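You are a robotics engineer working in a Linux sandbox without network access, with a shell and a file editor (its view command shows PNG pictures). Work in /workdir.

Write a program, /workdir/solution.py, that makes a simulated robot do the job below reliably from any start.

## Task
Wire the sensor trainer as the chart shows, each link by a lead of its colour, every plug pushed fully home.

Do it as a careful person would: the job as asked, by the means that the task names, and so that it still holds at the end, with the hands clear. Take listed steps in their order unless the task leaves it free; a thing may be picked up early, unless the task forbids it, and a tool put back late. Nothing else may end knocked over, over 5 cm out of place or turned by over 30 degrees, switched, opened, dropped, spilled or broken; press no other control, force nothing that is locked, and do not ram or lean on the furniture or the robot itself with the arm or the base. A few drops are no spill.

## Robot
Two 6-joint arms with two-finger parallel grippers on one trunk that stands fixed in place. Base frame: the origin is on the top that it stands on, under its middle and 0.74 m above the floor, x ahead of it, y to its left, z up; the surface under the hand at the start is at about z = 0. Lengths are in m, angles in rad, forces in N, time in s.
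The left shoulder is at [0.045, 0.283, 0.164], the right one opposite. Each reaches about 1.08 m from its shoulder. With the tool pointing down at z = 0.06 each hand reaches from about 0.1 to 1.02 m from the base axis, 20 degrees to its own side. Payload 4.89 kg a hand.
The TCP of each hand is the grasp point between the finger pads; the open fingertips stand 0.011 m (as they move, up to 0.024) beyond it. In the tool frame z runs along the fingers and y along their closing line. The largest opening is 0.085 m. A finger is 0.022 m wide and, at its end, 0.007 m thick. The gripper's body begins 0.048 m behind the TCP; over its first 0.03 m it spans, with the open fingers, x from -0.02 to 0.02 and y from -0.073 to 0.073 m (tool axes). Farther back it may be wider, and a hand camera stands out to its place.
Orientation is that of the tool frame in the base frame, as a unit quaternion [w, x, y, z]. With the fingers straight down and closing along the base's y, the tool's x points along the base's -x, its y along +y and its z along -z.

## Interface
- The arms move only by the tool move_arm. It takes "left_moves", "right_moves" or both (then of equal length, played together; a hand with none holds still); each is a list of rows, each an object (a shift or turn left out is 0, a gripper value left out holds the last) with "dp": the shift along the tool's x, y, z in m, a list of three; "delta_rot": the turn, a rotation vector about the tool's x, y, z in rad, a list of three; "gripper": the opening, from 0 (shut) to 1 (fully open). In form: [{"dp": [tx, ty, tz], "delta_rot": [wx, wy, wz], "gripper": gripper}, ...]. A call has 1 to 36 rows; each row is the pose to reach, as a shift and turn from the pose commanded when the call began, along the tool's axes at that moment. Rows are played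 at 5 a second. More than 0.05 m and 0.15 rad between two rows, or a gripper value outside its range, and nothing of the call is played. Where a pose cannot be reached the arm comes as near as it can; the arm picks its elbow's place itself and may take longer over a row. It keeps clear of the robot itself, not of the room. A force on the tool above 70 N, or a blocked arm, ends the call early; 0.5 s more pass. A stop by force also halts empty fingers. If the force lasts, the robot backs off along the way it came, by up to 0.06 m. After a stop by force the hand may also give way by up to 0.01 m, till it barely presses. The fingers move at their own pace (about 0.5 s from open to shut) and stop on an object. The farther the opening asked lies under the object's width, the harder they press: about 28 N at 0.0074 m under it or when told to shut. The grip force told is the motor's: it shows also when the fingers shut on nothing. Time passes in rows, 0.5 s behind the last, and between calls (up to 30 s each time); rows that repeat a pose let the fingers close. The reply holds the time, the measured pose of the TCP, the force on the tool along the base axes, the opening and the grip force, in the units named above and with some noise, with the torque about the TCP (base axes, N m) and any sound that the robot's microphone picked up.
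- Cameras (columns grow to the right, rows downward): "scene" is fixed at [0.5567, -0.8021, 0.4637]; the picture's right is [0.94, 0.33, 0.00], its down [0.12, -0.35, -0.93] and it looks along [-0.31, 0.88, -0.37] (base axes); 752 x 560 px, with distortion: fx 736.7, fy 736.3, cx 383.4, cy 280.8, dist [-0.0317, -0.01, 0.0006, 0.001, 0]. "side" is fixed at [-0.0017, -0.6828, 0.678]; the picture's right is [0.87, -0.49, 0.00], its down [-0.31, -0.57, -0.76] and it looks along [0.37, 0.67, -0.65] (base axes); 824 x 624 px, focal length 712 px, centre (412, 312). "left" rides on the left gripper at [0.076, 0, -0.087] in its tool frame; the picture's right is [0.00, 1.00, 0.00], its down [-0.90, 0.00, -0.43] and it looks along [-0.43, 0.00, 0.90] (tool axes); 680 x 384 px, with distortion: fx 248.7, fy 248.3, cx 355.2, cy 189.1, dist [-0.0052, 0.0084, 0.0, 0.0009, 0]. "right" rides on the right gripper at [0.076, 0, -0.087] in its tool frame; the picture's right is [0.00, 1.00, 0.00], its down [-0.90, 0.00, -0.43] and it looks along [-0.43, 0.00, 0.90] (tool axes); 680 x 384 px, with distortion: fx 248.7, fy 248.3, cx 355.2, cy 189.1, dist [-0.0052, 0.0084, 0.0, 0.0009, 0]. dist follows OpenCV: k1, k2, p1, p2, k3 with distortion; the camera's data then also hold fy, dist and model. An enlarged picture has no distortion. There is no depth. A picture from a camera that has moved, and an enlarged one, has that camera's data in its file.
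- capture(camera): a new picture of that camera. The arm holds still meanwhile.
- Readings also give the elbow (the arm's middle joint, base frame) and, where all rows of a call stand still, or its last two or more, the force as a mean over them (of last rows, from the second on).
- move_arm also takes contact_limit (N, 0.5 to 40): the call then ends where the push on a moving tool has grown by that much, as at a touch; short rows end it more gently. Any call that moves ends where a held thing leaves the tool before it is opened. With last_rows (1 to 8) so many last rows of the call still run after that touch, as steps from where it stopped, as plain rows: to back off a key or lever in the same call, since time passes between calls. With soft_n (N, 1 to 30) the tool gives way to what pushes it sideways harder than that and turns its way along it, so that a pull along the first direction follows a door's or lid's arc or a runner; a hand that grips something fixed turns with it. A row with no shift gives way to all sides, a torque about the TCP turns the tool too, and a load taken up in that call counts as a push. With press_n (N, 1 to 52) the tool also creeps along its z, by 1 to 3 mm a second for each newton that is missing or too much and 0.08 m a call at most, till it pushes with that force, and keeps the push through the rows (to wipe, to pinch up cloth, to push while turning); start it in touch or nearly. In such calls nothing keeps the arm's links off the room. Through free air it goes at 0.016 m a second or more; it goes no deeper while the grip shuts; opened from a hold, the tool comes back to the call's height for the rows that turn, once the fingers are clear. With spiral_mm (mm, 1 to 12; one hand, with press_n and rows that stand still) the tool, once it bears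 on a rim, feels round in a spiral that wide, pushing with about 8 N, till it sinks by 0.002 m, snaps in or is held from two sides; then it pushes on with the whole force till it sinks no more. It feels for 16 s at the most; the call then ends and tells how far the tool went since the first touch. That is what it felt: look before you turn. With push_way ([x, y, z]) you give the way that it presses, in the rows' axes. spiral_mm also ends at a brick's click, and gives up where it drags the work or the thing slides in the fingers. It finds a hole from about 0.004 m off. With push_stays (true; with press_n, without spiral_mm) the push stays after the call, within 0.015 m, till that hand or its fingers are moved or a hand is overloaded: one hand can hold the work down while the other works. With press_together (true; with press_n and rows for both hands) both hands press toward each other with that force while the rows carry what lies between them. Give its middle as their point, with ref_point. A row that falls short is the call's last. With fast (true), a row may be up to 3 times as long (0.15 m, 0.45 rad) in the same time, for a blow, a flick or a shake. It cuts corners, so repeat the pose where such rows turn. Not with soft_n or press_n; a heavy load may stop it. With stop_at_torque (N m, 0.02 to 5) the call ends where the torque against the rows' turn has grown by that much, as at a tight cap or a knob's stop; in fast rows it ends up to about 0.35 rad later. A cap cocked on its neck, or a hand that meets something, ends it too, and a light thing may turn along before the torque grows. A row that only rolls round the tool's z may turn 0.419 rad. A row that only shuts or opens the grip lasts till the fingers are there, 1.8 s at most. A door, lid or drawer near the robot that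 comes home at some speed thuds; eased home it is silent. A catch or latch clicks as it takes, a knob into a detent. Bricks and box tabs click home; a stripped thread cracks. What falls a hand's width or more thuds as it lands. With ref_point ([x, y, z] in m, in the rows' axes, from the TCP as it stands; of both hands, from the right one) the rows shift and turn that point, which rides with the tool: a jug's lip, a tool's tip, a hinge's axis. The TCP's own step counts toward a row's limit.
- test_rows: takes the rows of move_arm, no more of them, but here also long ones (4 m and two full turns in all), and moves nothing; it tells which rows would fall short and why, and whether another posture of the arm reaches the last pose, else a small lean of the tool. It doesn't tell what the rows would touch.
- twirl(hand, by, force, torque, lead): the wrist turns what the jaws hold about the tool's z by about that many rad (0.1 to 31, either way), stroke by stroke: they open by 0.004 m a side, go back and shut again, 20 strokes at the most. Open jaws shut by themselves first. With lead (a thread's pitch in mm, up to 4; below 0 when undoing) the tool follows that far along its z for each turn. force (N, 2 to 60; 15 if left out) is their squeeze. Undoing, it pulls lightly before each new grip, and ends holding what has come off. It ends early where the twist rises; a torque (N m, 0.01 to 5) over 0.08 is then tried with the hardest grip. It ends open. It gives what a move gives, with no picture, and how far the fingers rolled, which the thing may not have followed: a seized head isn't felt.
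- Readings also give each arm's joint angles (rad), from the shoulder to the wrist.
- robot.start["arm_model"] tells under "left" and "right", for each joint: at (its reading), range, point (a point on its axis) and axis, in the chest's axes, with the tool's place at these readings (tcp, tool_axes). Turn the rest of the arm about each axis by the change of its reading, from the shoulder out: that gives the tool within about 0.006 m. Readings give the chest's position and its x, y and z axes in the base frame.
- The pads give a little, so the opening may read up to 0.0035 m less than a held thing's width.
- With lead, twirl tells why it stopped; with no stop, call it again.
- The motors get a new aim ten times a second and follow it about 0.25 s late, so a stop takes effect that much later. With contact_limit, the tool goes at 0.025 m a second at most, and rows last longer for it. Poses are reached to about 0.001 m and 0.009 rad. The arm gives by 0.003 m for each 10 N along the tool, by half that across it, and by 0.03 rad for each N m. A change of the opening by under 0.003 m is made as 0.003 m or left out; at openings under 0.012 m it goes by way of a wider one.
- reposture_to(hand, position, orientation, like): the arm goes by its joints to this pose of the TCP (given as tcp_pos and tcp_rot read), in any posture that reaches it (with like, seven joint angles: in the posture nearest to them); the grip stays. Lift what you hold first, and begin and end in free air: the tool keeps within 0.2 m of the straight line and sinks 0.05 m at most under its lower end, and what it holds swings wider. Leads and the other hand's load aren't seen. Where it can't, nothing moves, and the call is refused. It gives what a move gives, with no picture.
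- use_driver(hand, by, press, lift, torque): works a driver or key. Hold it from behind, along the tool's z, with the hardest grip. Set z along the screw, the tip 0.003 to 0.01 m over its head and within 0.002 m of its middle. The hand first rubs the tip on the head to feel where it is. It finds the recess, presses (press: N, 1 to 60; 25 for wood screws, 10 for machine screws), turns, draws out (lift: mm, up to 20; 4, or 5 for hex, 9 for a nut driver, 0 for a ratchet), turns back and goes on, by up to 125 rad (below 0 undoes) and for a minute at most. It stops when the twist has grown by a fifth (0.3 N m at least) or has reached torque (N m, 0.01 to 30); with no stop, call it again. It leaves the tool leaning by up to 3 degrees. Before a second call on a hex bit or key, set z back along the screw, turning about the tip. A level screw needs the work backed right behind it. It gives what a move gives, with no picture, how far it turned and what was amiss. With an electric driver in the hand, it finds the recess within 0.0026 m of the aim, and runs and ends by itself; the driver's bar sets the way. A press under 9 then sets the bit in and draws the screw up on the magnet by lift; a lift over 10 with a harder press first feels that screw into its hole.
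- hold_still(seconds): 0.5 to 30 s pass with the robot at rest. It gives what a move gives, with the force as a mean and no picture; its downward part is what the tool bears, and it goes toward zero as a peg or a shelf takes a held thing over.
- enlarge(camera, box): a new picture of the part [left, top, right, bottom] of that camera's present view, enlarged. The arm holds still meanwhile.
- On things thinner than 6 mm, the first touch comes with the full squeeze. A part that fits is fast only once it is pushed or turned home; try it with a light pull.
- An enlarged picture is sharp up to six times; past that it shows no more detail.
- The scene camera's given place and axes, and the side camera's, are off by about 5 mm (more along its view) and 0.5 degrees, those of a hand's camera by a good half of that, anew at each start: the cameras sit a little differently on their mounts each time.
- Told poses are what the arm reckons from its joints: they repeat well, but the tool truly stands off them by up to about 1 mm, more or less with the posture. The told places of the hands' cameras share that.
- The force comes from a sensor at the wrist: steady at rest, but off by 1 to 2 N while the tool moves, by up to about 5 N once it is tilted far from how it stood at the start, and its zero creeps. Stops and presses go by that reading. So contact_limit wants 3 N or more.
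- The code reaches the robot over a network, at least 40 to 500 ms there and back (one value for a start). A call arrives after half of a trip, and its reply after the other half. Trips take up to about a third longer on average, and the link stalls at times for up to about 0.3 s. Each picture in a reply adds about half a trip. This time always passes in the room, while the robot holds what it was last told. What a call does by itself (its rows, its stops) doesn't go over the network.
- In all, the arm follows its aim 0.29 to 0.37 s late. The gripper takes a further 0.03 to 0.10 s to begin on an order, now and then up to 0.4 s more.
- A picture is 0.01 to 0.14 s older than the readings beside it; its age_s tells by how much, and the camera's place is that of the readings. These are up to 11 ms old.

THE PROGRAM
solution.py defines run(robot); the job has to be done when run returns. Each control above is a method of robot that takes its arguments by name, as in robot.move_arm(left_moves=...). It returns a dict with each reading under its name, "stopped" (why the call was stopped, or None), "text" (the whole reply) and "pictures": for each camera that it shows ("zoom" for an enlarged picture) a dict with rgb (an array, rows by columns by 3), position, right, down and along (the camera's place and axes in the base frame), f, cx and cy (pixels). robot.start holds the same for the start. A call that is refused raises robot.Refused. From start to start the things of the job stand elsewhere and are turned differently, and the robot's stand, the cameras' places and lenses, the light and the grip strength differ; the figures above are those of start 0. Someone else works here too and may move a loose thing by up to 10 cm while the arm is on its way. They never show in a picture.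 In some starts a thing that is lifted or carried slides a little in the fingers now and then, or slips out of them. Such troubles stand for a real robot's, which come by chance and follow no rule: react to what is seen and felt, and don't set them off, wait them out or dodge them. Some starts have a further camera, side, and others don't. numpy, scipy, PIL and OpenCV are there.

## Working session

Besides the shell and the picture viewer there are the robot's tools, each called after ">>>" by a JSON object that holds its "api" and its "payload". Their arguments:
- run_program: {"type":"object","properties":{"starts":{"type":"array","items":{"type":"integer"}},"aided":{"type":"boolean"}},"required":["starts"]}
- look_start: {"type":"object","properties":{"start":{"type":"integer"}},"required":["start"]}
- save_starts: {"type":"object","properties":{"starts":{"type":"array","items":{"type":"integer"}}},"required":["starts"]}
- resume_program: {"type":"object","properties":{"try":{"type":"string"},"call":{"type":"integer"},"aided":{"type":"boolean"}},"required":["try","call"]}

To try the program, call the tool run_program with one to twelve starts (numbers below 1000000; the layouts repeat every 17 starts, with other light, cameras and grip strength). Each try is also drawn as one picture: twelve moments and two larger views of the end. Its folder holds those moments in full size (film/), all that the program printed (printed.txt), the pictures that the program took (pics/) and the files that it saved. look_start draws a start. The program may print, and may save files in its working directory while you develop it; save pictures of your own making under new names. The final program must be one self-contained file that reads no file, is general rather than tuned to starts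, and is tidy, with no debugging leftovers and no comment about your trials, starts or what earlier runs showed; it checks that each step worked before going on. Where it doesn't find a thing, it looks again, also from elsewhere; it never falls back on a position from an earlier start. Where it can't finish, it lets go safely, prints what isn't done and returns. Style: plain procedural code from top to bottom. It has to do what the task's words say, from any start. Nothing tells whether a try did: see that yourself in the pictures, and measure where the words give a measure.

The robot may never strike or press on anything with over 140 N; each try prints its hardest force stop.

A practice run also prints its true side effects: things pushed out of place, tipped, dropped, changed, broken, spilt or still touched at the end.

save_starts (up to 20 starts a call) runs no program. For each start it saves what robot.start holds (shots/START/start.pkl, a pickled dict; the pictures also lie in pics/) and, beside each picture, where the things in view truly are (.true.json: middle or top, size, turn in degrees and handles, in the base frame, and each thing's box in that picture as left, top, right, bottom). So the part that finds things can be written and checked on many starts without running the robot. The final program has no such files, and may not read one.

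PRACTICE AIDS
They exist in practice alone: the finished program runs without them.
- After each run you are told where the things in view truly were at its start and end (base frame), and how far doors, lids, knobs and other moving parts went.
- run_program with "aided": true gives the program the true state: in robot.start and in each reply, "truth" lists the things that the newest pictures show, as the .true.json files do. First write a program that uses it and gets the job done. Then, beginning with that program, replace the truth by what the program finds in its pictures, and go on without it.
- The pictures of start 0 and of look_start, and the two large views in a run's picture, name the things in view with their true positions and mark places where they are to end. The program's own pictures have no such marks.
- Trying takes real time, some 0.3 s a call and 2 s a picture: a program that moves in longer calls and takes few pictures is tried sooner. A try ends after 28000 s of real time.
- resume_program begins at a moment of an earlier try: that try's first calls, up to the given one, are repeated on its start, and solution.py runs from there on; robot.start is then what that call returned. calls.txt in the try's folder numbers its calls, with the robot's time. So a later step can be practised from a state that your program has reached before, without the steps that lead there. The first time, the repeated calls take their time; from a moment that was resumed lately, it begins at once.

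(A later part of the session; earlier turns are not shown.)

```bash
cd /workdir && cat src/p6_grip.py
```

```text
# ---------------------------------------------------------------- choosing a grip

def obstacles(plugs, leads, spared):
    """The plugs but the spared one, and the cables, as rows of (x, y, z, radius, weight)."""
    rows = [np.zeros((0, 5))]
    for plug in plugs:
        if plug is not spared:
            centres = along_plug(plug, np.array([0.004, 0.015, 0.025, 0.034, 0.043]))
            radii = [NOSE_RADIUS, BODY_RADIUS, BODY_RADIUS, BODY_RADIUS, BOOT_RADIUS]
            rows.append(np.c_[centres, radii, np.full(5, 20.0 if plug["socket"] else 5.0)])
    for lead in leads:
        if lead["cost"] < LONE_END_COST:
            cable = lead["cable"]
            if any(end is spared for end in lead["ends"]):
                cable = cable[5:] if lead["ends"][0] is spared else cable[:-5]
            rows.append(np.c_[cable, np.tile([CABLE_RADIUS, 0.5], (len(cable), 1))])
    return np.concatenate(rows)


def part_gaps(parts, points):
    """How far points in the tool frame are from the nearest of the hand's parts."""
    x, y, z = (points[..., None, k] for k in range(3))
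    front, rear = parts[:, 0].T, parts[:, 1].T
    share = np.clip((z - front[0]) / (rear[0] - front[0]), 0, 1)
    x0, x1, y0, y1 = (front[k] + share * (rear[k] - front[k]) for k in range(1, 5))
    gaps = np.maximum([x0 - x, y0 - y, z - front[0]], [x - x1, y - y1, rear[0] - z])
    return np.sqrt((np.maximum(gaps, 0) ** 2).sum(0).min(-1))


def hand_model(opening):
    """The space between the hand's pads and its parts, and points on its surface."""
    parts = hand_parts(opening)
    corners = part_corners(parts)
    rims = np.concatenate([corners, (corners + np.roll(corners, 1, 2)) / 2], 2)
    skin = np.linspace(rims[:, 0], rims[:, 1], 5, axis=1)
    jaws = parts[:1].copy()
    jaws[..., 3:] = -opening / 2, opening / 2
    return np.concatenate([jaws, parts]), skin.reshape(len(parts), -1, 3)


def crowding(board, things, model, position, axes, shifts):
    """A cost for all that the hand comes near at this pose and at shifts of it.

    Cables give way, so they count in full only at the fingertips.
    """
    parts, skin = model
    things = things[length(things[:, :3] - position + 0.07 * axes[:, 2]) < 0.17]
    local = (things[:, :3] - position - shifts[:, None]) @ axes
    gaps = np.array([part_gaps(parts, local).min(0), part_gaps(parts[:5], local[:2]).min(0)])
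    anywhere, at_tips = things[:, 4] * np.clip((0.003 + things[:, 3] - gaps) / 0.005, 0, None) ** 2
    cable = things[:, 3] == CABLE_RADIUS
    cost = anywhere[~cable].sum() + at_tips[cable].sum() + 3 * np.tanh(anywhere[cable].sum() / 10)
    skin = skin @ axes.T + position
    gaps = trainer_gap(board, skin).min(1)
    cost += (max(0.002 - gaps[:2].min(), 0.005 - gaps[2:].min(), 0) / 0.0008) ** 2
    cost += (max(0.004 + board[2] - skin[2:, :, 2].min(), 0) / 0.001) ** 2
    return cost + (max(axes[2, 2] + 0.53, 0) / 0.03) ** 2


def grip_at(board, plug, slant, roll, opening, aside):
    """The tool's pose for a grip, or None; slant is its angle to the plug's cable end."""
    axis = plug["axis"]
    outward = Z - 0.3 * abs(axis[2]) ** 4 * X
    outward = turn(axis * roll) @ unit(outward - (outward @ axis) * axis)
    along = np.cos(slant) * axis - np.sin(slant) * outward
    camera_side = np.sin(slant) * axis + np.cos(slant) * outward
    axes = np.column_stack([camera_side, np.cross(along, camera_side), along])
    corner = along_plug(plug, min(NOSE_END + PAD_CLEARANCE + PAD_WIDTH * np.sin(slant), BODY_END))
    corner -= (GRIP_DEPTH + PAD_WIDTH * min(np.cos(slant), 0)) * outward
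    position = corner - axes @ PAD_CORNER + aside * axes[:, 1]
    lowest = (part_corners(hand_parts(opening)[:2]) @ axes[2]).min() + position[2]
    shallower = max(floor_under(board, plug["middle"]) + 5e-4 - lowest, 0) / max(outward[2], 0.05)
    if shallower > 0.0035:
        return None
    return {"position": position + shallower * outward, "axes": axes,
            "outward": unit(outward + max(0.6 - outward[2], 0) * Z),
            "choice": (slant, roll, opening, aside),
            "cost": (8.0 if slant > MAX_SLANT else ((slant - 0.8) / 0.3) ** 2) + 0.6 * abs(roll)
            + (shallower / 0.0025) ** 2 + abs(aside) / 0.004 + abs(opening - 0.027) / 0.008}


def plan_grips(board, scene, plug, tried):
    """The grips on a plug, the best first; those like the ones tried in vain come late."""
    things = obstacles(scene["plugs"], scene["leads"], plug)
    rolls = [0.0, 0.17, -0.17, 0.35, -0.35, 0.6, -0.6, 1.0, -1.0, 1.5, -1.5]
    grips = []
    for opening, aside in ((0.027, 0.0), (0.021, 0.0), (0.023, 0.002), (0.023, -0.002)):
        model = hand_model(opening)
        for slant, roll in itertools.product((0.6, 0.8, 0.9, 1.0, 1.3, 1.57, 1.9), rolls):
            grip = grip_at(board, plug, slant, roll, opening, aside)
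            if grip is not None:
                shifts = np.outer([0.0, 0.008, 0.02, 0.04, 0.07], grip["outward"])
                grip["cost"] += crowding(board, things, model, grip["position"], grip["axes"],
                                         shifts)
                for old in tried:
                    if length(old["position"] - grip["position"]) < 0.015:
                        grip["cost"] += 6 * np.exp(-8 * ((old["axes"] - grip["axes"]) ** 2).sum())
                grips.append(grip)
    return sorted(grips, key=lambda grip: grip["cost"])


def approach(grip, distance):
    return grip["position"] + distance * grip["outward"], grip["axes"]


def way_down(grip):
    """The poses that lead from high above to just before a grip."""
    near, axes = approach(grip, 0.07)
    return [(off_shoulder(near, 0.27), axes), (off_shoulder(near), axes), (near, axes),
            approach(grip, 0.028)]


def sight_plug(job, hand, plug):
    """The plug's pose as it shows just before the fingers."""
    view = look_at(job, hand, plug["middle"], 2.5)
    evidence = [plug_evidence(view, plug["colour"], along_plug(plug, PLUG_END / 2), 0.0007)]
    pose = climb(evidence, plug["middle"], plug["axis"], 0.0012, 0.002,
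                 unit(plug["middle"] - view["eye"]))
    found = make_plug(evidence, plug["colour"], *pose, 0.0007)
    if (not is_plug(found) or length(found["middle"] - plug["middle"]) > 0.012
            or found["axis"] @ plug["axis"] < 0.95):
        raise Trouble(f"the {plug['colour']} plug has moved")
    return settle(job["board"][hand], found)


def pick(job, hand, scene, plug, max_cost):
    """Grips the plug and lifts it; gives its pose in the tool frame."""
    board = job["board"][hand]
    if not plug["socket"]:
        plug.update(inspect(job, hand, plug))
    grips = plan_grips(board, scene, plug, job["tried"])
    grips = [grip for grip in grips if grip["cost"] < max_cost]
    grip = next((grip for grip in grips[:20] + grips[20::4]
                 if reachable(job, hand, way_down(grip) + [approach(grip, 0.0)])), None)
    if grip is None:
        raise OutOfReach(f"the {hand} hand cannot get at the {plug['colour']} plug")
    job["tried"].append(grip)
    opening, aside = grip["choice"][2:]
    if not move(job, hand, way_down(grip), opening, 0.03, rest=2):
        raise Trouble("the way to the plug is blocked")
    found = plug if plug["socket"] else sight_plug(job, hand, plug)
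    grip = grip_at(board, found, *grip["choice"]) or grip
    if not move(job, hand, [approach(grip, 0.02), approach(grip, 0.0)], step=0.003,
                contact_limit=12):
        if length(tool_pose(job, hand)[0] - grip["position"]) > 0.006:
            raise Trouble("the fingers do not get down beside the plug")
        move(job, hand, [approach(grip, 0.001)], step=0.002)
    position, axes = tool_pose(job, hand)
    move(job, hand, [(position - aside * axes[:, 1], axes)], 0.0, rest=4)
    check_hold(job, hand)
    position, axes = tool_pose(job, hand)
    lifted = position + 0.06 * Z
    job["not_home"].add(plug["socket"])
    carry(job, hand, [(lifted, axes), (off_shoulder(lifted), axes)], 0.015)
    job["seated"].pop(plug["socket"], None)
    job["tried"].pop()
    return dict(found, middle=(found["middle"] - position) @ axes * [1, 0, 1],
                axis=unit(found["axis"] @ axes * [1, 0, 1]))


def holds(job, hand):
    return (abs(job["reading"][hand + "_gripper_width"] - 2 * BODY_RADIUS) < 0.0025
            and job["reading"][hand + "_gripper_force"] > 5)


def check_hold(job, hand):
    if not holds(job, hand):
        raise Trouble("the plug is not between the fingers")


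def carry(job, hand, poses, step, rest=0):
    arrived = move(job, hand, poses, step=step, rest=rest)
    check_hold(job, hand)
    if not arrived:
        raise Trouble("the way is blocked")
```

```bash
cd /workdir && cat src/p7_insert.py src/p9_main.py
```

```text
# ---------------------------------------------------------------- the plug in the hand

def in_base(held, position, axes):
    return dict(held, middle=position + axes @ held["middle"], axis=axes @ held["axis"])


def slant_of(held):
    return np.arctan2(held["axis"][0], held["axis"][2])


def upright(held, tip, heading, tilt=0.0):
    """The tool's pose that stands the held plug upright or tilted, with its tip at that place."""
    axes = turn(Z * heading) @ turn(Y * (tilt - slant_of(held))) @ DOWN
    return tip - axes @ along_plug(held, 0.0), axes


def slid(held, slips):
    """The held plug after each slip, a row of (aside, toward the tip, toward the camera, tilt)."""
    slant = slant_of(held) + slips[..., 3:]
    ways = np.array([Y, held["axis"], np.cross(Y, held["axis"])])
    return dict(held, middle=held["middle"] + slips[..., :3] @ ways,
                axis=np.sin(slant) * X + np.cos(slant) * Z)


def held_outline(plugs, eye):
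    """Points on the edges of a stack of held plugs, grouped as the maps of edge_maps are."""
    outward = np.cross(Y, plugs["axis"])[:, None]

    def points(from_tip, aside, out):
        from_tip, aside, out = (v.reshape(-1, 1) for v in np.broadcast_arrays(from_tip, aside, out))
        return (plugs["middle"][:, None] + (BODY_MIDDLE - from_tip) * plugs["axis"][:, None]
                + aside * Y + out * outward)

    angles = np.linspace(-1.25, 1.25, 21)
    arc = BODY_RADIUS * np.sin(angles), BODY_RADIUS * np.cos(angles)
    flank = np.linspace(0.003, NOSE_END - 0.002, 10)
    end = points(0.0, np.linspace(-0.0018, 0.0018, 10), 0.0)
    end += 0.003 * np.sign(((end - eye) * plugs["axis"][:, None]).sum(2, keepdims=True)) * outward
    return [points(flank, -NOSE_RADIUS, 0.0), points(flank, NOSE_RADIUS, 0.0), end,
            points(NOSE_END + np.linspace(0.0005, 0.0035, 5), [[-BODY_RADIUS], [BODY_RADIUS]], 0.0),
            points([[NOSE_END], [BODY_END]], *arc), points(COLLAR_END, *arc)]


def edge_maps(rgb):
    """Edges like the nose's two flanks and end, the collar's flanks, rims and a colour's border."""
    image = rgb.astype(np.float32)
    level = cv2.GaussianBlur(image.mean(2), (0, 0), 4)[..., None] + 10
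    across, down = (ndimage.gaussian_filter(image, (1.2, 1.2, 0), order) / level
                    for order in ((0, 1, 0), (1, 0, 0)))
    edges = np.maximum([-across.mean(2), across.mean(2), -down.mean(2), np.abs(across).mean(2),
                        np.abs(down).mean(2), np.ptp(down, axis=2)], 0)
    return [edge / (cv2.dilate(edge, np.ones((7, 7))) + 0.05) for edge in edges]


def fit_held(view, held):
    """The held plug's pose that best fits the edges of a view given in the tool frame."""
    edges, dice = edge_maps(view["rgb"]), np.random.default_rng(0)
    slips = dice.normal(size=(20000, 4)) * (0.001, 0.004, 0.002, 0.3)
    slips *= dice.uniform(0.3, 1.3, (20000, 1))
    for blur in (4.0, 3.0, 2.5, 2.0, 1.5, 1.2, 1.0):
        score = sum(sample(cv2.GaussianBlur(edge, (0, 0), blur), project(view, part)).sum(1)
                    for edge, part in zip(edges, held_outline(slid(held, slips), view["eye"])))
        best = slips[np.argsort(np.abs(slips[:, 2]) * DEPTH_PRIOR / blur - score)[:60]]
        slips = np.repeat(best, 50, 0)
        slips += dice.normal(size=slips.shape) * blur * (5e-5, 1e-4, 3e-4, 0.012)
    return slid(held, best[0])


def measure_held(job, hand, held):
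    position, axes = tool_pose(job, hand)
    view = look_closely(job, hand, position + axes @ along_plug(held, BODY_END / 2), 3.8)
    view.update(eye=(view["eye"] - position) @ axes, axes=axes.T @ view["axes"])
    return fit_held(view, held)


def check_seat(held):
    """Makes sure that the plug sits in the fingers so that it can go all the way home."""
    spare = (along_plug(held, NOSE_END) - PAD_CORNER - PAD_WIDTH * X) @ held["axis"]
    if spare < 0.001 or not MIN_SLANT < slant_of(held) < MAX_SLANT:
        raise Trouble("the plug has to be gripped anew")


# ---------------------------------------------------------------- plugging in

def near_socket(held, place, heading, *spots):
    """Upright poses with the tip at each spot: so far beyond the socket, and so far above it."""
    ahead = turn(Z * heading) @ X
    return [upright(held, place + beyond * ahead + above * Z, heading) for beyond, above in spots]


def choose_heading(job, hand, things, held, place):
    """The side from which the hand comes to a socket."""
    board, model = job["board"][hand], hand_model(RELEASE_OPENING)
    costs = {}
    for heading in board[3] + np.arange(-0.9, 0.91, 0.15):
        poses = near_socket(held, place, heading, (0.0, -NOSE_END), (0.0, 0.01), *SWEEPS[0])
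        shifts = np.array([position for position, _ in poses]) - poses[0][0]
        costs[heading] = (crowding(board, things, model, *poses[0], shifts)
                          + 4 * (heading - board[3]) ** 2)
    for heading in sorted(costs, key=costs.get):
        poses = near_socket(held, place, heading, *WAY_IN, *SWEEPS[0], (0.0, -2 * NOSE_END))
        if reachable(job, hand, poses):
            return heading
    raise OutOfReach(f"the {hand} hand cannot reach the socket")


def nudge(job, hand, shift, step=0.002, rest=2):
    """Shifts the hand's aim, whatever it is pressing on."""
    position, axes = tool_pose(job, hand)
    return move(job, hand, [(position + shift, axes)], step=step, rest=rest)


def tip_depth(job, hand, held, place):
    return place[2] - along_plug(in_base(held, *tool_pose(job, hand)), 0.0)[2]


def upward_force(job, hand):
    return job["reading"][hand + "_wrist_force"][2]


def enter_socket(job, hand, held, place, heading, free_force):
    """Feels for the socket's mouth; tells whether the nose went in."""
    for beyond in (0.0, 0.002, -0.002, 0.004, -0.004):
        arrived = move(job, hand, near_socket(held, place, heading, (beyond, SKIM)), step=0.005,
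                       rest=2, contact_limit=10)
        check_hold(job, hand)
        if not arrived or upward_force(job, hand) - free_force > 6:
            return False
        nudge(job, hand, -0.007 * Z)
        if upward_force(job, hand) - free_force < 7.5 and tip_depth(job, hand, held, place) > 0.002:
            return True
        nudge(job, hand, 0.007 * Z, 0.004, 0)
    return False


def push_home(job, hand, held, place):
    """Pushes the entered plug down firmly, eases off, and tells whether it snapped home."""
    aim = tool_pose(job, hand)[0]
    for stroke in (NOSE_END + 0.007 - tip_depth(job, hand, held, place), 0.004):
        aim -= stroke * Z
        arrived = nudge(job, hand, -stroke * Z)
        home = ("snap" in job["reading"]["text"]
                and tip_depth(job, hand, held, place) > NOSE_END - 0.0025)
        if home or not arrived:
            break
    if arrived:
        nudge(job, hand, tool_pose(job, hand)[0] - aim - 0.001 * Z, 0.004, 1)
    return home


def plug_in(job, hand, things, held, socket):
    """Brushes cables off the socket with the plug's nose, then pushes the plug home."""
    place = socket_place(job["board"][hand], socket)
    heading = choose_heading(job, hand, things, held, place)
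    carry(job, hand, near_socket(held, place, heading, *WAY_IN), 0.02, 2)
    for sweep in SWEEPS:
        held.update(measure_held(job, hand, held))
        check_seat(held)
        free_force = upward_force(job, hand)
        move(job, hand, near_socket(held, place, heading, *sweep), step=0.005, contact_limit=8)
        job["seated"][socket] = held["colour"]
        job["not_home"].add(socket)
        if (enter_socket(job, hand, held, place, heading, free_force)
                and push_home(job, hand, held, place)):
            job["not_home"].remove(socket)
            return
        position, axes = tool_pose(job, hand)
        rise = HOVER + tip_depth(job, hand, held, place)
        carry(job, hand, [(position + rise * Z, axes)], 0.008, 2)
        del job["seated"][socket]
    raise Trouble(f"the plug does not go home in {socket}")


def clear_spots(board, things, anchor):
    """Places and headings for a plug that lies with its cable toward the anchor, the best first."""
    choices = []
    for distance, heading in itertools.product((0.16, 0.185, 0.21), np.arange(-1.0, 1.01, 0.1)):
        ahead = turn(Z * heading) @ X
        tip = np.r_[anchor[:2], board[2]] - distance * ahead
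        x, y, _ = to_board(board, tip)
        nearness = length(tip + 0.03 * ahead - things[:, :3]) / (0.02 + 2.7 * things[:, 3])
        outside = np.maximum([x + 0.17, off_shoulder(tip)[0] - tip[0] - 0.02, abs(tip[1]) - 0.3], 0)
        cost = things[:, 4] @ np.exp(-nearness ** 2) + ((outside / 0.02) ** 2).sum() + 8 * abs(y)
        choices.append((cost, tip, heading))
    return [choice[1:] for choice in sorted(choices, key=lambda choice: choice[0])]


def lay_out(job, hand, things, place):
    """Lifts a lead till it hangs free of the others, and lays its lower plug on a clear spot.

    It hangs on the hub's side of the hand, so that it ends up without a twist.
    """
    board = job["board"][hand]
    swing = -2.0 * np.sign(to_board(board, place)[1])
    axes = attitude(0.0, 0.0, swing)
    tip, heading = clear_spots(board, things, place)[0]
    ahead = turn(Z * heading) @ X
    foot = tip - HANG_ASIDE * turn(Z * swing) @ X
    position = tool_pose(job, hand)[0]
    carry(job, hand, [(off_shoulder(position, HANG_BELOW + 0.1), DOWN)], 0.015)
    carry(job, hand, [(off_shoulder(foot + along * ahead, HANG_BELOW + above), axes)
                      for along, above in ((0.0, 0.1), (0.0, 0.02), (0.07, -0.05), (0.12, -0.14))],
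          0.01)


def lay_down(job, hand, things, held, anchor):
    """Lays the held plug flat on a clear spot before the trainer."""
    board = job["board"][hand]
    position, axes = tool_pose(job, hand)
    position[2] = max(position[2], 0.1)
    poses = [(position, axes), (np.r_[min(position[0], board[0] - 0.09), position[1:]], axes)]
    for tip, heading in clear_spots(board, things, anchor)[:24]:
        position, axes = upright(held, tip, heading, min(np.pi / 2, slant_of(held) + 0.65))
        if reachable(job, hand, poses + [(position + 0.08 * Z, axes), (position, axes)]):
            poses.append((position + 0.08 * Z, axes))
            break
    move(job, hand, poses, step=0.02)
    position, axes = tool_pose(job, hand)
    position[2] += tip_depth(job, hand, held, board) + 0.012
    move(job, hand, [(position, axes)], step=0.005, contact_limit=6)


def withdraw(job, hand):
    """Lets go and backs away, tipping the hand so that a cable lying on it slides off."""
    position, axes = tool_pose(job, hand)
    if position[2] > 0.25 and not holds(job, hand):
        return
    move(job, hand, [(position, axes)], RELEASE_OPENING, rest=3)
    back = unit(np.cross(Z, axes[:, 1]))
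    back *= np.clip(-2 * back[0], 0, 1)
    position[2] = max(position[2], 0.11)
    move(job, hand, [(position + 0.025 * back, axes)], step=0.01)
    for heading, limit in ((0.0, 4), (0.8, 4), (-0.8, 4), (0.0, 25)):
        axes = attitude(0.0, 0.25, heading)
        places = (position + 0.04 * back, off_shoulder(position + 0.09 * back),
                  off_shoulder(position + 0.12 * back, 0.26))
        if move(job, hand, [(place, axes) for place in places], step=0.01, contact_limit=limit):
            return


# ---------------------------------------------------------------- the job

def side_of(link):
    return np.sign(SOCKETS[link[0]][1])


def use_hand(job, hand):
    if hand != job["hand"]:
        park(job, job["hand"])
        job["hand"] = hand


def set_up(job):
    """Finds the trainer, calibrates both hand cameras on it and reads the chart."""
    for hand in SIDE:
        lens = job["lens"][hand] = as_view(snap(job, hand))
        position, axes = tool_pose(job, hand)
        job["mount"][hand] = (lens["eye"] - position) @ axes, axes.T @ lens["axes"]
        job["fix"][hand] = np.zeros(6)
    use_hand(job, "left")
    calibrate(job, "left", seek_board(job, "left"))
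    use_hand(job, "right")
    calibrate(job, "right", job["board"]["left"])
    # The hub's back row comes first, and in a row the socket nearest to the module.
    job["links"] = sorted(read_chart(job, "right"), key=lambda link: (
        -SOCKETS[link[1]][0], -side_of(link) * SOCKETS[link[1]][1]))
    job["setbacks"] = dict.fromkeys(job["links"], 0)


def take_stock(job, scene):
    """Notes which plugs are seen in their sockets, and which links are seen made."""
    job["seated"] = {plug["socket"]: plug["colour"] for plug in scene["plugs"] if plug["socket"]}
    job["not_home"] &= set(job["seated"])
    joined = [lead["sockets"] - job["not_home"] for lead in scene["leads"]]
    job["made"] = [link for link in job["links"] if set(link[:2]) in joined]


def next_link(job):
    """The first link not made yet, or None; one that keeps failing waits for the others."""
    return min((link for link in job["links"] if link not in job["made"]),
               key=lambda link: job["setbacks"][link] // 9, default=None)


def choose_plug(job, hand, scene, colour, socket):
    """The end of a loose lead of that colour that is best taken to a socket."""
    board = job["board"][hand]
    place, choices = socket_place(board, socket), []
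    for lead in scene["leads"]:
        if lead["colour"] != colour or lead["sockets"]:
            continue
        for plug in lead["ends"]:
            cost = min((grip["cost"] for grip in plan_grips(board, scene, plug, job["tried"])),
                       default=TIGHT_GRIP)
            cost += 20 * length(plug["middle"] - place) + 0.2 * lead["cost"]
            cost += 8 * sum(length(plug["middle"] - spot) < 0.01 for spot in job["chosen"])
            choices.append((cost, plug))
    if not choices:
        raise OutOfReach(f"no loose {colour} lead is found")
    _, plug = min(choices, key=lambda choice: choice[0])
    job["chosen"].append(plug["middle"])
    return plug


def other_leads(scene, plug):
    """The obstacles that do not belong to a plug's own lead."""
    own = next((lead["ends"] for lead in scene["leads"] if any(end is plug for end in lead["ends"])),
               ())
    return obstacles([other for other in scene["plugs"] if all(end is not other for end in own)],
                     [lead for lead in scene["leads"] if lead["ends"] is not own], plug)


def connect(job, hand, scene, plug, socket, link):
    """Brings a plug home in one of a link's sockets, or else lays it down."""
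    mate = link[socket == link[0]]
    anchor = socket_place(job["board"][hand], mate if mate in job["seated"] else socket)
    second = mate in job["seated"] and not plug["socket"]
    held = pick(job, hand, scene, plug, EASY_GRIP if second else TIGHT_GRIP)
    try:
        check_seat(held)
        if mate not in job["seated"]:
            lay_out(job, hand, other_leads(scene, plug), anchor)
        seated = [other for other in scene["plugs"] if other["socket"]]
        plug_in(job, hand, obstacles(seated, [], plug), held, socket)
    except Trouble:
        if holds(job, hand):
            lay_down(job, hand, other_leads(scene, plug), held, anchor)
        raise


def advance(job, hand, scene, link):
    """Takes a link one step further; where it is stuck or wrong, one step back."""
    *sockets, colour = link
    seated = {plug["socket"]: plug for plug in scene["plugs"]}
    filled = [socket for socket in sockets if socket in seated]
    empty = [socket for socket in sockets if socket not in seated]
    loose = [socket for socket in filled if socket in job["not_home"]]
    if not filled:
        plug = choose_plug(job, hand, scene, colour, empty[0])
        connect(job, hand, scene, plug, empty[0], link)
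    elif loose or (empty and job["streak"] >= 3):
        socket, job["streak"] = (loose or filled)[-1], 0
        connect(job, hand, scene, seated[socket], socket, link)
    elif empty:
        lead = next((lead for lead in scene["leads"] if lead["sockets"] == set(filled)), None)
        if lead is None:
            raise Trouble(f"the loose end for {empty[0]} is not found")
        connect(job, hand, scene, lead["ends"][1], empty[0], link)
    elif job["streak"] >= 2:
        plug = seated[filled[-1]]
        held = pick(job, hand, scene, plug, TIGHT_GRIP)
        lay_down(job, hand, other_leads(scene, plug), held, plug["middle"])
    else:
        raise Trouble("the two plugs do not seem to be on one lead")


def wire(job):
    """Works through the links, looking anew before each step, till all are seen made."""
    other_hand = False
    for step in range(MAX_STEPS):
        link = next_link(job)
        if link is None:
            return
        side = side_of(link)
        hand = "left" if (side > 0) != other_hand else "right"
        use_hand(job, hand)
        try:
            scene = survey(job, hand, side, step if job["streak"] else 0)
            take_stock(job, scene)
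            if next_link(job) != link:
                link, job["streak"] = next_link(job), 0
            if link is not None and side_of(link) == side:
                advance(job, hand, scene, link)
            other_hand, job["streak"] = False, 0
        except (Trouble, job["robot"].Refused) as trouble:
            print(f"{link[0]} to {link[1]}: {trouble}.")
            other_hand = isinstance(trouble, OutOfReach) and job["streak"] % 2 == 1
            job["setbacks"][link] += 1
            job["streak"] += 1
        withdraw(job, hand)


def run(robot):
    job = {"robot": robot, "reading": robot.start, "hand": "right",
           "lens": {}, "mount": {}, "fix": {}, "board": {}, "grey": {},
           "links": [], "made": [], "seated": {}, "not_home": set(),
           "tried": [], "chosen": [], "setbacks": {}, "streak": 0}
    try:
        set_up(job)
        wire(job)
    except (Trouble, robot.Refused) as trouble:
        print(f"The trainer is not wired: {trouble}.")
        withdraw(job, job["hand"])
    park(job, job["hand"])
    for link in job["links"]:
        print("{} to {} by a {} lead:".format(*link), "done" if link in job["made"] else "NOT DONE")
```

```bash
cd /workdir && cat src/p4_leads.py src/p5_survey.py
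```

```text
# ---------------------------------------------------------------- seeing the leads

def add_colours(view, grey):
    """Adds a brightness map and a map for each lead colour, balanced on the table's grey."""
    image = cv2.GaussianBlur(view["rgb"].astype(np.float32), (0, 0), 0.6) / np.float32(grey)
    hue, _, value = cv2.split(cv2.cvtColor(image, cv2.COLOR_RGB2HSV))
    strength = np.clip(((value - image.min(2)) / (value + 0.12) - 0.1) / 0.5, 0, 1)
    for colour, (middle, width) in HUES.items():
        off = np.abs((hue - middle + 180) % 360 - 180)
        view[colour] = strength * np.clip(2 - off / width, 0, 1)
    view["value"] = value
    return view


def open_part(job, hand, view):
    """The part of a view that neither the fingers nor the arm's shoulder hide."""
    position, axes = tool_pose(job, hand)
    parts = hand_parts(job["reading"][hand + "_gripper_width"])[:9]
    solids = list(part_corners(parts).reshape(9, -1, 3) @ axes.T + position)
    arm = job["robot"].start["arm_model"][hand]
    pivot, joint = np.array(arm["point"][:2]) + job["reading"]["chest position"]
    swing = turn(np.array(arm["axis"][0])
                 * (job["reading"][hand + "_joint angles"][0] - arm["at"][0]))
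    ball = SHOULDER_RADIUS * unit(list(itertools.product((-1, 0, 1), repeat=3)))
    shoulder = np.r_[pivot + ball, pivot + 1.2 * swing @ (joint - pivot) + ball]
    if ((shoulder - view["eye"]) @ view["axes"][:, 2]).min() > 0.01:
        solids.append(shoulder)
    mask = np.ones(view["rgb"].shape[:2], np.float32)
    for solid in solids:
        cv2.fillConvexPoly(mask, cv2.convexHull(project(view, solid).round().astype(np.int32)), 0)
    return cv2.erode(mask, np.ones((5, 5)))


def pixel_rays(view, pixels):
    plain = dict(view, eye=np.zeros(3), axes=np.eye(3))
    rays = np.concatenate([(pixels - view["centre"]) / view["f"], pixels[..., :1] * 0 + 1], -1)
    for _ in range(3):
        rays[..., :2] += (pixels - project(plain, rays)) / view["f"]
    return unit(rays @ view["axes"].T)


def body_candidates(views, colour):
    """Points that show as a thick spot of the colour from all sides."""
    blurred = [cv2.GaussianBlur(view[colour], (0, 0), 0.009 * view["f"][0]) for view in views]
    found = []
    for view in views:
        depth = cv2.distanceTransform((view[colour] > 0.5).astype(np.uint8), cv2.DIST_L2, 5)
        smooth = cv2.GaussianBlur(depth, (0, 0), 1.0)
        rows, columns = np.nonzero((smooth >= cv2.dilate(smooth, np.ones((5, 5)))) & (depth > 2))
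        rays = pixel_rays(view, np.column_stack([columns, rows]).astype(float))
        reach = (np.arange(0.006, 0.17, 0.002) - view["eye"][2]) / np.minimum(rays[:, 2:], -0.1)
        points = view["eye"] + rays[:, None] * reach[..., None]
        radius = (depth[rows, columns] * (rays @ view["axes"][:, 2]))[:, None] * reach / view["f"][0]
        seen = np.array([sample(other["open"], project(other, points)) for other in views])
        spot = np.array([sample(b, project(other, points)) for other, b in zip(views, blurred)])
        score = (seen * spot).sum(0) / (seen.sum(0) + 0.5)
        score *= (radius > 0.0045) & (radius < 0.0125) & (seen.sum(0) > 1.5)
        found += [(s.max(), p[s.argmax()]) for s, p in zip(score, points) if s.max() > 0.55]
    kept = []
    for _, point in sorted(found, key=lambda item: -item[0]):
        if all(length(point - other) > 0.009 for other in kept):
            kept.append(point)
    return kept


def plug_cover(eye, rays, middle, axis, soft):
    """How far a plug's nose, collar and coloured part show along each ray.

    middle is the middle of its body; axis points to its tip, and may be a stack of trials.
    """
    offset = eye - middle
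    cosine = axis @ rays.T
    sine = np.sqrt(np.maximum(1 - cosine ** 2, 1e-6))
    aside = np.abs(np.cross(offset, axis) @ rays.T) / sine
    ahead = ((axis @ offset)[..., None] - cosine * (rays @ offset)) / sine

    def piece(start, end, radius):
        bulge = np.sqrt(np.maximum(radius ** 2 - aside ** 2, 0)) * np.abs(cosine)
        within = (end - start) / 2 * sine + bulge
        within -= np.abs(ahead - (BODY_MIDDLE - (start + end) / 2) * sine)
        return np.clip(0.5 + (radius - aside) / soft, 0, 1) * np.clip(0.5 + within / soft, 0, 1)

    nose, collar = piece(0.0, NOSE_END, NOSE_RADIUS), piece(NOSE_END, COLLAR_END, BODY_RADIUS)
    body = np.minimum(piece(COLLAR_END, BODY_END, BODY_RADIUS)
                      + piece(BODY_END, PLUG_END, BOOT_RADIUS), 1)
    facing = cosine < 0
    return (np.where(facing, nose, nose * (1 - collar) * (1 - body)),
            np.where(facing, collar * (1 - nose), collar * (1 - body)),
            np.where(facing, body * (1 - collar), body))


def plug_evidence(view, colour, centre, pitch):
    """Rays round a point, with what speaks for a nose, a collar and a body along each."""
    first, second = normals(unit(centre - view["eye"]))
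    span = np.arange(-0.033, 0.033, pitch)
    points = centre + span[:, None, None] * first + span[None, :, None] * second
    pixels = project(view, points)
    seen, tint = sample(view["open"], pixels), sample(view[colour], pixels)
    value = sample(view["value"], pixels, 1.0)
    size = int(0.016 / pitch) | 1
    around = cv2.morphologyEx(np.minimum(value, 1.2), cv2.MORPH_CLOSE,
                              cv2.getStructuringElement(cv2.MORPH_ELLIPSE, (size, size)))
    dark = np.clip((0.62 - (value + 0.05) / (around + 0.05)) / 0.25, -1, 1)
    dark *= np.clip(around / 0.5, 0, 1)
    weights = np.array([dark - tint, 0.2 - 1.2 * tint, 2 * tint - 1]) * seen * pitch ** 2
    inside = np.hypot(span[:, None], span) < 0.033
    return (view["eye"], unit(points[inside] - view["eye"]), weights[:, inside],
            seen[inside] * pitch ** 2)


def plug_score(evidence, middle, axis, soft):
    return sum(sum(part @ weight for part, weight
                   in zip(plug_cover(eye, rays, middle, axis, soft), weights))
               for eye, rays, weights, _ in evidence)


def climb(evidence, middle, axis, soft, step, sight=None):
    """Improves a plug's pose by ever smaller steps; with a line of sight, only across that."""
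    best = plug_score(evidence, middle, axis, soft)
    while step > soft / 12:
        ways = normals(axis) if sight is None else [unit(np.cross(axis, sight))]
        trials = [(way, 0 * way) for way in (axis, *ways)]
        trials += [(-0.3 * way, way / 0.02) for way in ways]
        start = best
        for (shift, swing), size in itertools.product(trials, (step, -step)):
            trial = middle + shift * size, unit(axis + swing * size)
            score = plug_score(evidence, *trial, soft)
            if score > best:
                best, (middle, axis) = score, trial
        if best <= start + 1e-8:
            step /= 2
    return middle, axis


def make_plug(evidence, colour, middle, axis, soft):
    """A plug with its likeness: the mean evidence for its nose, collar and body."""
    total, area = np.zeros(3), np.full(3, 2e-5)
    for eye, rays, weights, seen in evidence:
        cover = np.array(plug_cover(eye, rays, middle, axis, soft))
        total += (cover * weights).sum(1)
        area += cover @ seen
    return {"colour": colour, "middle": middle, "axis": axis, "socket": None,
            "likeness": total / area}


def along_plug(plug, from_tip):
    return plug["middle"] + np.multiply.outer(BODY_MIDDLE - from_tip, plug["axis"])


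def fit_plug(views, colour, middle):
    evidence = [plug_evidence(view, colour, middle, 0.002) for view in views]
    index = np.arange(240) + 0.5
    height, angle = 1 - index / 120, index * np.pi * (3 - np.sqrt(5))
    ring = np.sqrt(1 - height ** 2)
    axes = np.column_stack([ring * np.cos(angle), ring * np.sin(angle), height])
    axis = axes[plug_score(evidence, middle, axes, 0.003).argmax()]
    evidence = [plug_evidence(view, colour, middle + 0.006 * axis, 0.0013) for view in views]
    return make_plug(evidence, colour, *climb(evidence, middle, axis, 0.0025, 0.002), 0.001)


def cable_maps(views, colour):
    """For each view, how unlike the middle of a cable of that colour each pixel is."""
    maps = []
    for view in views:
        off = cv2.distanceTransform((view[colour] < 0.3).astype(np.uint8), cv2.DIST_L2, 5)
        smooth = cv2.GaussianBlur(view[colour], (0, 0), 0.7)
        crest = smooth / (cv2.dilate(smooth, np.ones((5, 5))) + 0.05)
        maps.append(0.6 * np.minimum(off * 100 / view["f"][0], 1) + 0.4 * (1 - crest))
    return maps


def cable_cost(views, maps, points):
    pixels = [project(view, points) for view in views]
    seen = np.array([sample(view["open"], p) for view, p in zip(views, pixels)])
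    cost = seen * np.array([sample(image, p) for image, p in zip(maps, pixels)])
    return (cost.sum(0) - 0.4 * cost.max(0) + 0.15) / (np.maximum(seen.sum(0) - 0.4, 0) + 0.3)


def trace_cable(views, maps, plug, others):
    """Follows the cable from a plug; gives the best way to each other plug, with its cost."""
    angles = np.r_[0, np.arange(6) * np.pi / 3, np.arange(8) * np.pi / 4]
    bends = np.r_[0, [0.2] * 6, [0.46] * 8]
    places, ways, costs = along_plug(plug, PLUG_END)[None], -plug["axis"][None], np.zeros(1)
    paths = places[:, None]
    best = [(np.inf, None)] * len(others)
    for count in range(1, int(1.12 * CABLE_LENGTH / TRACE_STEP)):
        first, second = normals(ways)
        aside = np.cos(angles)[:, None] * first[:, None] + np.sin(angles)[:, None] * second[:, None]
        ways = (np.cos(bends)[:, None] * ways[:, None] + np.sin(bends)[:, None] * aside)
        parents = np.repeat(np.arange(len(places)), len(bends))
        ends = places[parents] + TRACE_STEP * ways.reshape(-1, 3)
        ends[:, 2] = np.maximum(ends[:, 2], CABLE_RADIUS)
        ways = unit(ends - places[parents])
        places = places[parents] + TRACE_STEP * ways
        costs = (costs[:, None] + 1.2 * bends ** 2).ravel() + cable_cost(views, maps, places)
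        order = costs.argsort()
        cells = np.c_[places[order] / 0.003, ways[order] * 2].round() @ 512.0 ** np.r_[2, 3, 4, 0, 0.5, 1]
        keep = order[np.sort(np.unique(cells, return_index=True)[1])[:700]]
        places, ways, costs = places[keep], ways[keep], costs[keep]
        paths = np.concatenate([paths[parents[keep]], places[:, None]], 1)
        stretch = count * TRACE_STEP / CABLE_LENGTH
        for index, other in enumerate(others if stretch > 0.5 else []):
            total = (costs / stretch + length(places - along_plug(other, PLUG_END)) / 0.003
                     + 3 * (1 - ways @ other["axis"]) + 60 * max(abs(stretch - 1) - 0.02, 0))
            if total.min() < best[index][0]:
                best[index] = (total.min(), paths[total.argmin()])
    return best


def look_at(job, hand, target, zoom):
    view = add_colours(look_closely(job, hand, target, zoom), job["grey"][hand])
    return dict(view, open=open_part(job, hand, view))


def look_from(job, hand, eye, target, zoom):
    move(job, hand, [viewing_pose(job, hand, eye, target)], FULL_OPEN, rest=1)
    return look_at(job, hand, target, zoom)


def trainer_gap(board, points):
    """How far points are from the trainer and its chart; below zero inside them."""
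    local = to_board(board, points)
    gaps = [np.maximum(low - local, local - high).max(-1) for low, high in TRAINER_BOXES]
    return np.min(gaps + [(local - CHART_FOOT) @ np.cross(CHART_UP, Y)], 0)


def floor_under(board, point):
    """The height of the table or of the trainer's top under a point."""
    low, high = TRAINER_BOXES[0, :, :2]
    local = to_board(board, point)[:2]
    return board[2] + DECK * (point[2] > DECK and (local > low).all() and (local < high).all())


def settle(board, plug):
    """The plug, raised where the pictures put it a little into the table."""
    ends = along_plug(plug, np.array([NOSE_END, BODY_END]))
    lowest = board[2] + BODY_RADIUS * length(plug["axis"][:2])
    ends[:, 2] = np.maximum(ends[:, 2], lowest)
    axis = unit(ends[0] - ends[1])
    return dict(plug, middle=ends[1] + (BODY_END - BODY_MIDDLE) * axis, axis=axis)


def is_plug(plug):
    return (plug["likeness"] > (-0.15, -0.2, 0.25)).all() and plug["likeness"].sum() > 0.6


def merit(plug):
    return plug["likeness"] @ (0.3, 1.0, 1.0)


def seated_plugs(job, views, board, colour):
    """The plugs of a colour that were put into sockets and are still there."""
    plugs = []
    for socket in (name for name in job["seated"] if job["seated"][name] == colour):
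        place = socket_place(board, socket)
        middle = place + (BODY_MIDDLE - NOSE_END) * Z
        evidence = [plug_evidence(view, colour, middle, 0.0013) for view in views]
        plug = dict(make_plug(evidence, colour, middle, -Z, 0.001), socket=socket)
        if (plug["likeness"][2] > (0.2 if socket in job["not_home"] else -0.6)
                and not ring_shows(views, place)):
            plugs.append(plug)
    return plugs


def find_plugs(views, board, colour, seated):
    """The seated plugs of a colour, followed by the loose ones, the likeliest first."""
    spots = [spot for spot in body_candidates(views, colour)
             if trainer_gap(board, spot) > 0.003 and abs(spot[1]) < 0.6
             and all(length(spot - plug["middle"]) > 0.011 for plug in seated)]
    plugs = list(seated)
    for plug in sorted((fit_plug(views, colour, spot) for spot in spots), key=merit, reverse=True):
        if (is_plug(plug) and trainer_gap(board, along_plug(plug, NOSE_END + 0.003)) > 0
                and all(length(plug["middle"] - other["middle"]) > 0.012 for other in plugs)):
            plugs.append(settle(board, plug))
    return plugs


def best_pairs(costs, ends):
    """The cheapest pairing of the ends, as cost and pairs; costs[i, i] leaves i single."""
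    if not ends:
        return 0.0, []
    ways = []
    for mate in ends:
        cost, pairs = best_pairs(costs, [end for end in ends[1:] if end != mate])
        ways.append((cost + costs[ends[0], mate], pairs + [(ends[0], mate)] * (mate != ends[0])))
    return min(ways)


def pair_up(job, views, colour, plugs):
    """Joins plugs into leads by following their cables."""
    maps = cable_maps(views, colour)
    traces = [trace_cable(views, maps, plug, plugs) for plug in plugs]
    costs = np.diag([LONE_END_COST * (1.2 if plug["socket"] else min(2.2 * merit(plug) - 1.1, 1.2))
                     for plug in plugs])
    known = {frozenset(link[:2]): -100.0 if link in job["made"] else KNOWN_LEAD_COST
             for link in job["links"]}
    leads = {}
    for first, second in itertools.combinations(range(len(plugs)), 2):
        ends = plugs[first], plugs[second]
        (cost, cable), (back_cost, back) = traces[first][second], traces[second][first]
        leads[first, second] = {"colour": colour, "ends": ends, "cost": min(cost, back_cost),
                                "cable": cable if cost <= back_cost else back[::-1],
                                "sockets": frozenset(end["socket"] for end in ends) - {None}}
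        costs[first, second] = min(cost, back_cost,
                                   known.get(leads[first, second]["sockets"], LOST_CABLE_COST))
    return [leads[pair] for pair in best_pairs(costs, list(range(len(plugs))))[1]]


def make_out(job, views, board):
    """The plugs and the leads that the views show."""
    scene = {"plugs": [], "leads": []}
    for colour in HUES:
        wanted = 2 * sum(link[2] == colour for link in job["links"])
        plugs = find_plugs(views, board, colour, seated_plugs(job, views, board, colour))
        plugs[wanted:] = [plug for plug in plugs[wanted:wanted + 2] if merit(plug) > 0.9]
        scene["plugs"] += plugs
        scene["leads"] += pair_up(job, views, colour, plugs)
    return scene


def survey(job, hand, side, variant):
    """Looks over one half of the table; gives its plugs and its leads."""
    board = job["board"][hand]
    swerve = 0.035 * np.array([np.sin(2.4 * variant), np.sin(1.3 * variant), 0.0])
    table = np.array([board[0] / 2 + 0.055, board[1] / 2 + 0.16 * side, 0.0]) + swerve * Y
    deck = np.array([board[0] - 0.02, board[1] + 0.12 * side, 0.06]) + swerve * Y
    sights = ((table, (0.02, -0.24 * side, 0.44)), (table, (-0.10, 0.0, 0.46)),
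              (table, (0.14, 0.05 * side, 0.46)), (deck, (-0.12, 0.21 * side, 0.44)),
              (deck, (0.06, 0.0, 0.48)), (deck, (-0.18, -0.19 * side, 0.42)))
    views = [look_from(job, hand, target + swerve + eye, target, 1.5) for target, eye in sights]
    track_board(job, hand, views)
    return make_out(job, views, job["board"][hand])


def inspect(job, hand, plug):
    """The plug's pose anew, from two enlarged views."""
    board = job["board"][hand]
    span = 0.25 if plug["middle"][0] > 0.26 else 0.1
    over = np.clip(plug["middle"] - 0.04 * X, (0.3, -span, 0.42), (board[0], span, 0.42))
    views = [look_from(job, hand, over + aside * SIDE[hand] * Y, plug["middle"], 4.5)
             for aside in (-0.19, 0.19)]
    evidence = [plug_evidence(view, plug["colour"], along_plug(plug, PLUG_END / 2), 0.0007)
                for view in views]
    pose = climb(evidence, plug["middle"], plug["axis"], 0.0012, 0.002)
    found = make_plug(evidence, plug["colour"], *pose, 0.0007)
    if not is_plug(found):
        raise Trouble(f"the {plug['colour']} plug is no longer where it was seen")
    return settle(board, found)
```

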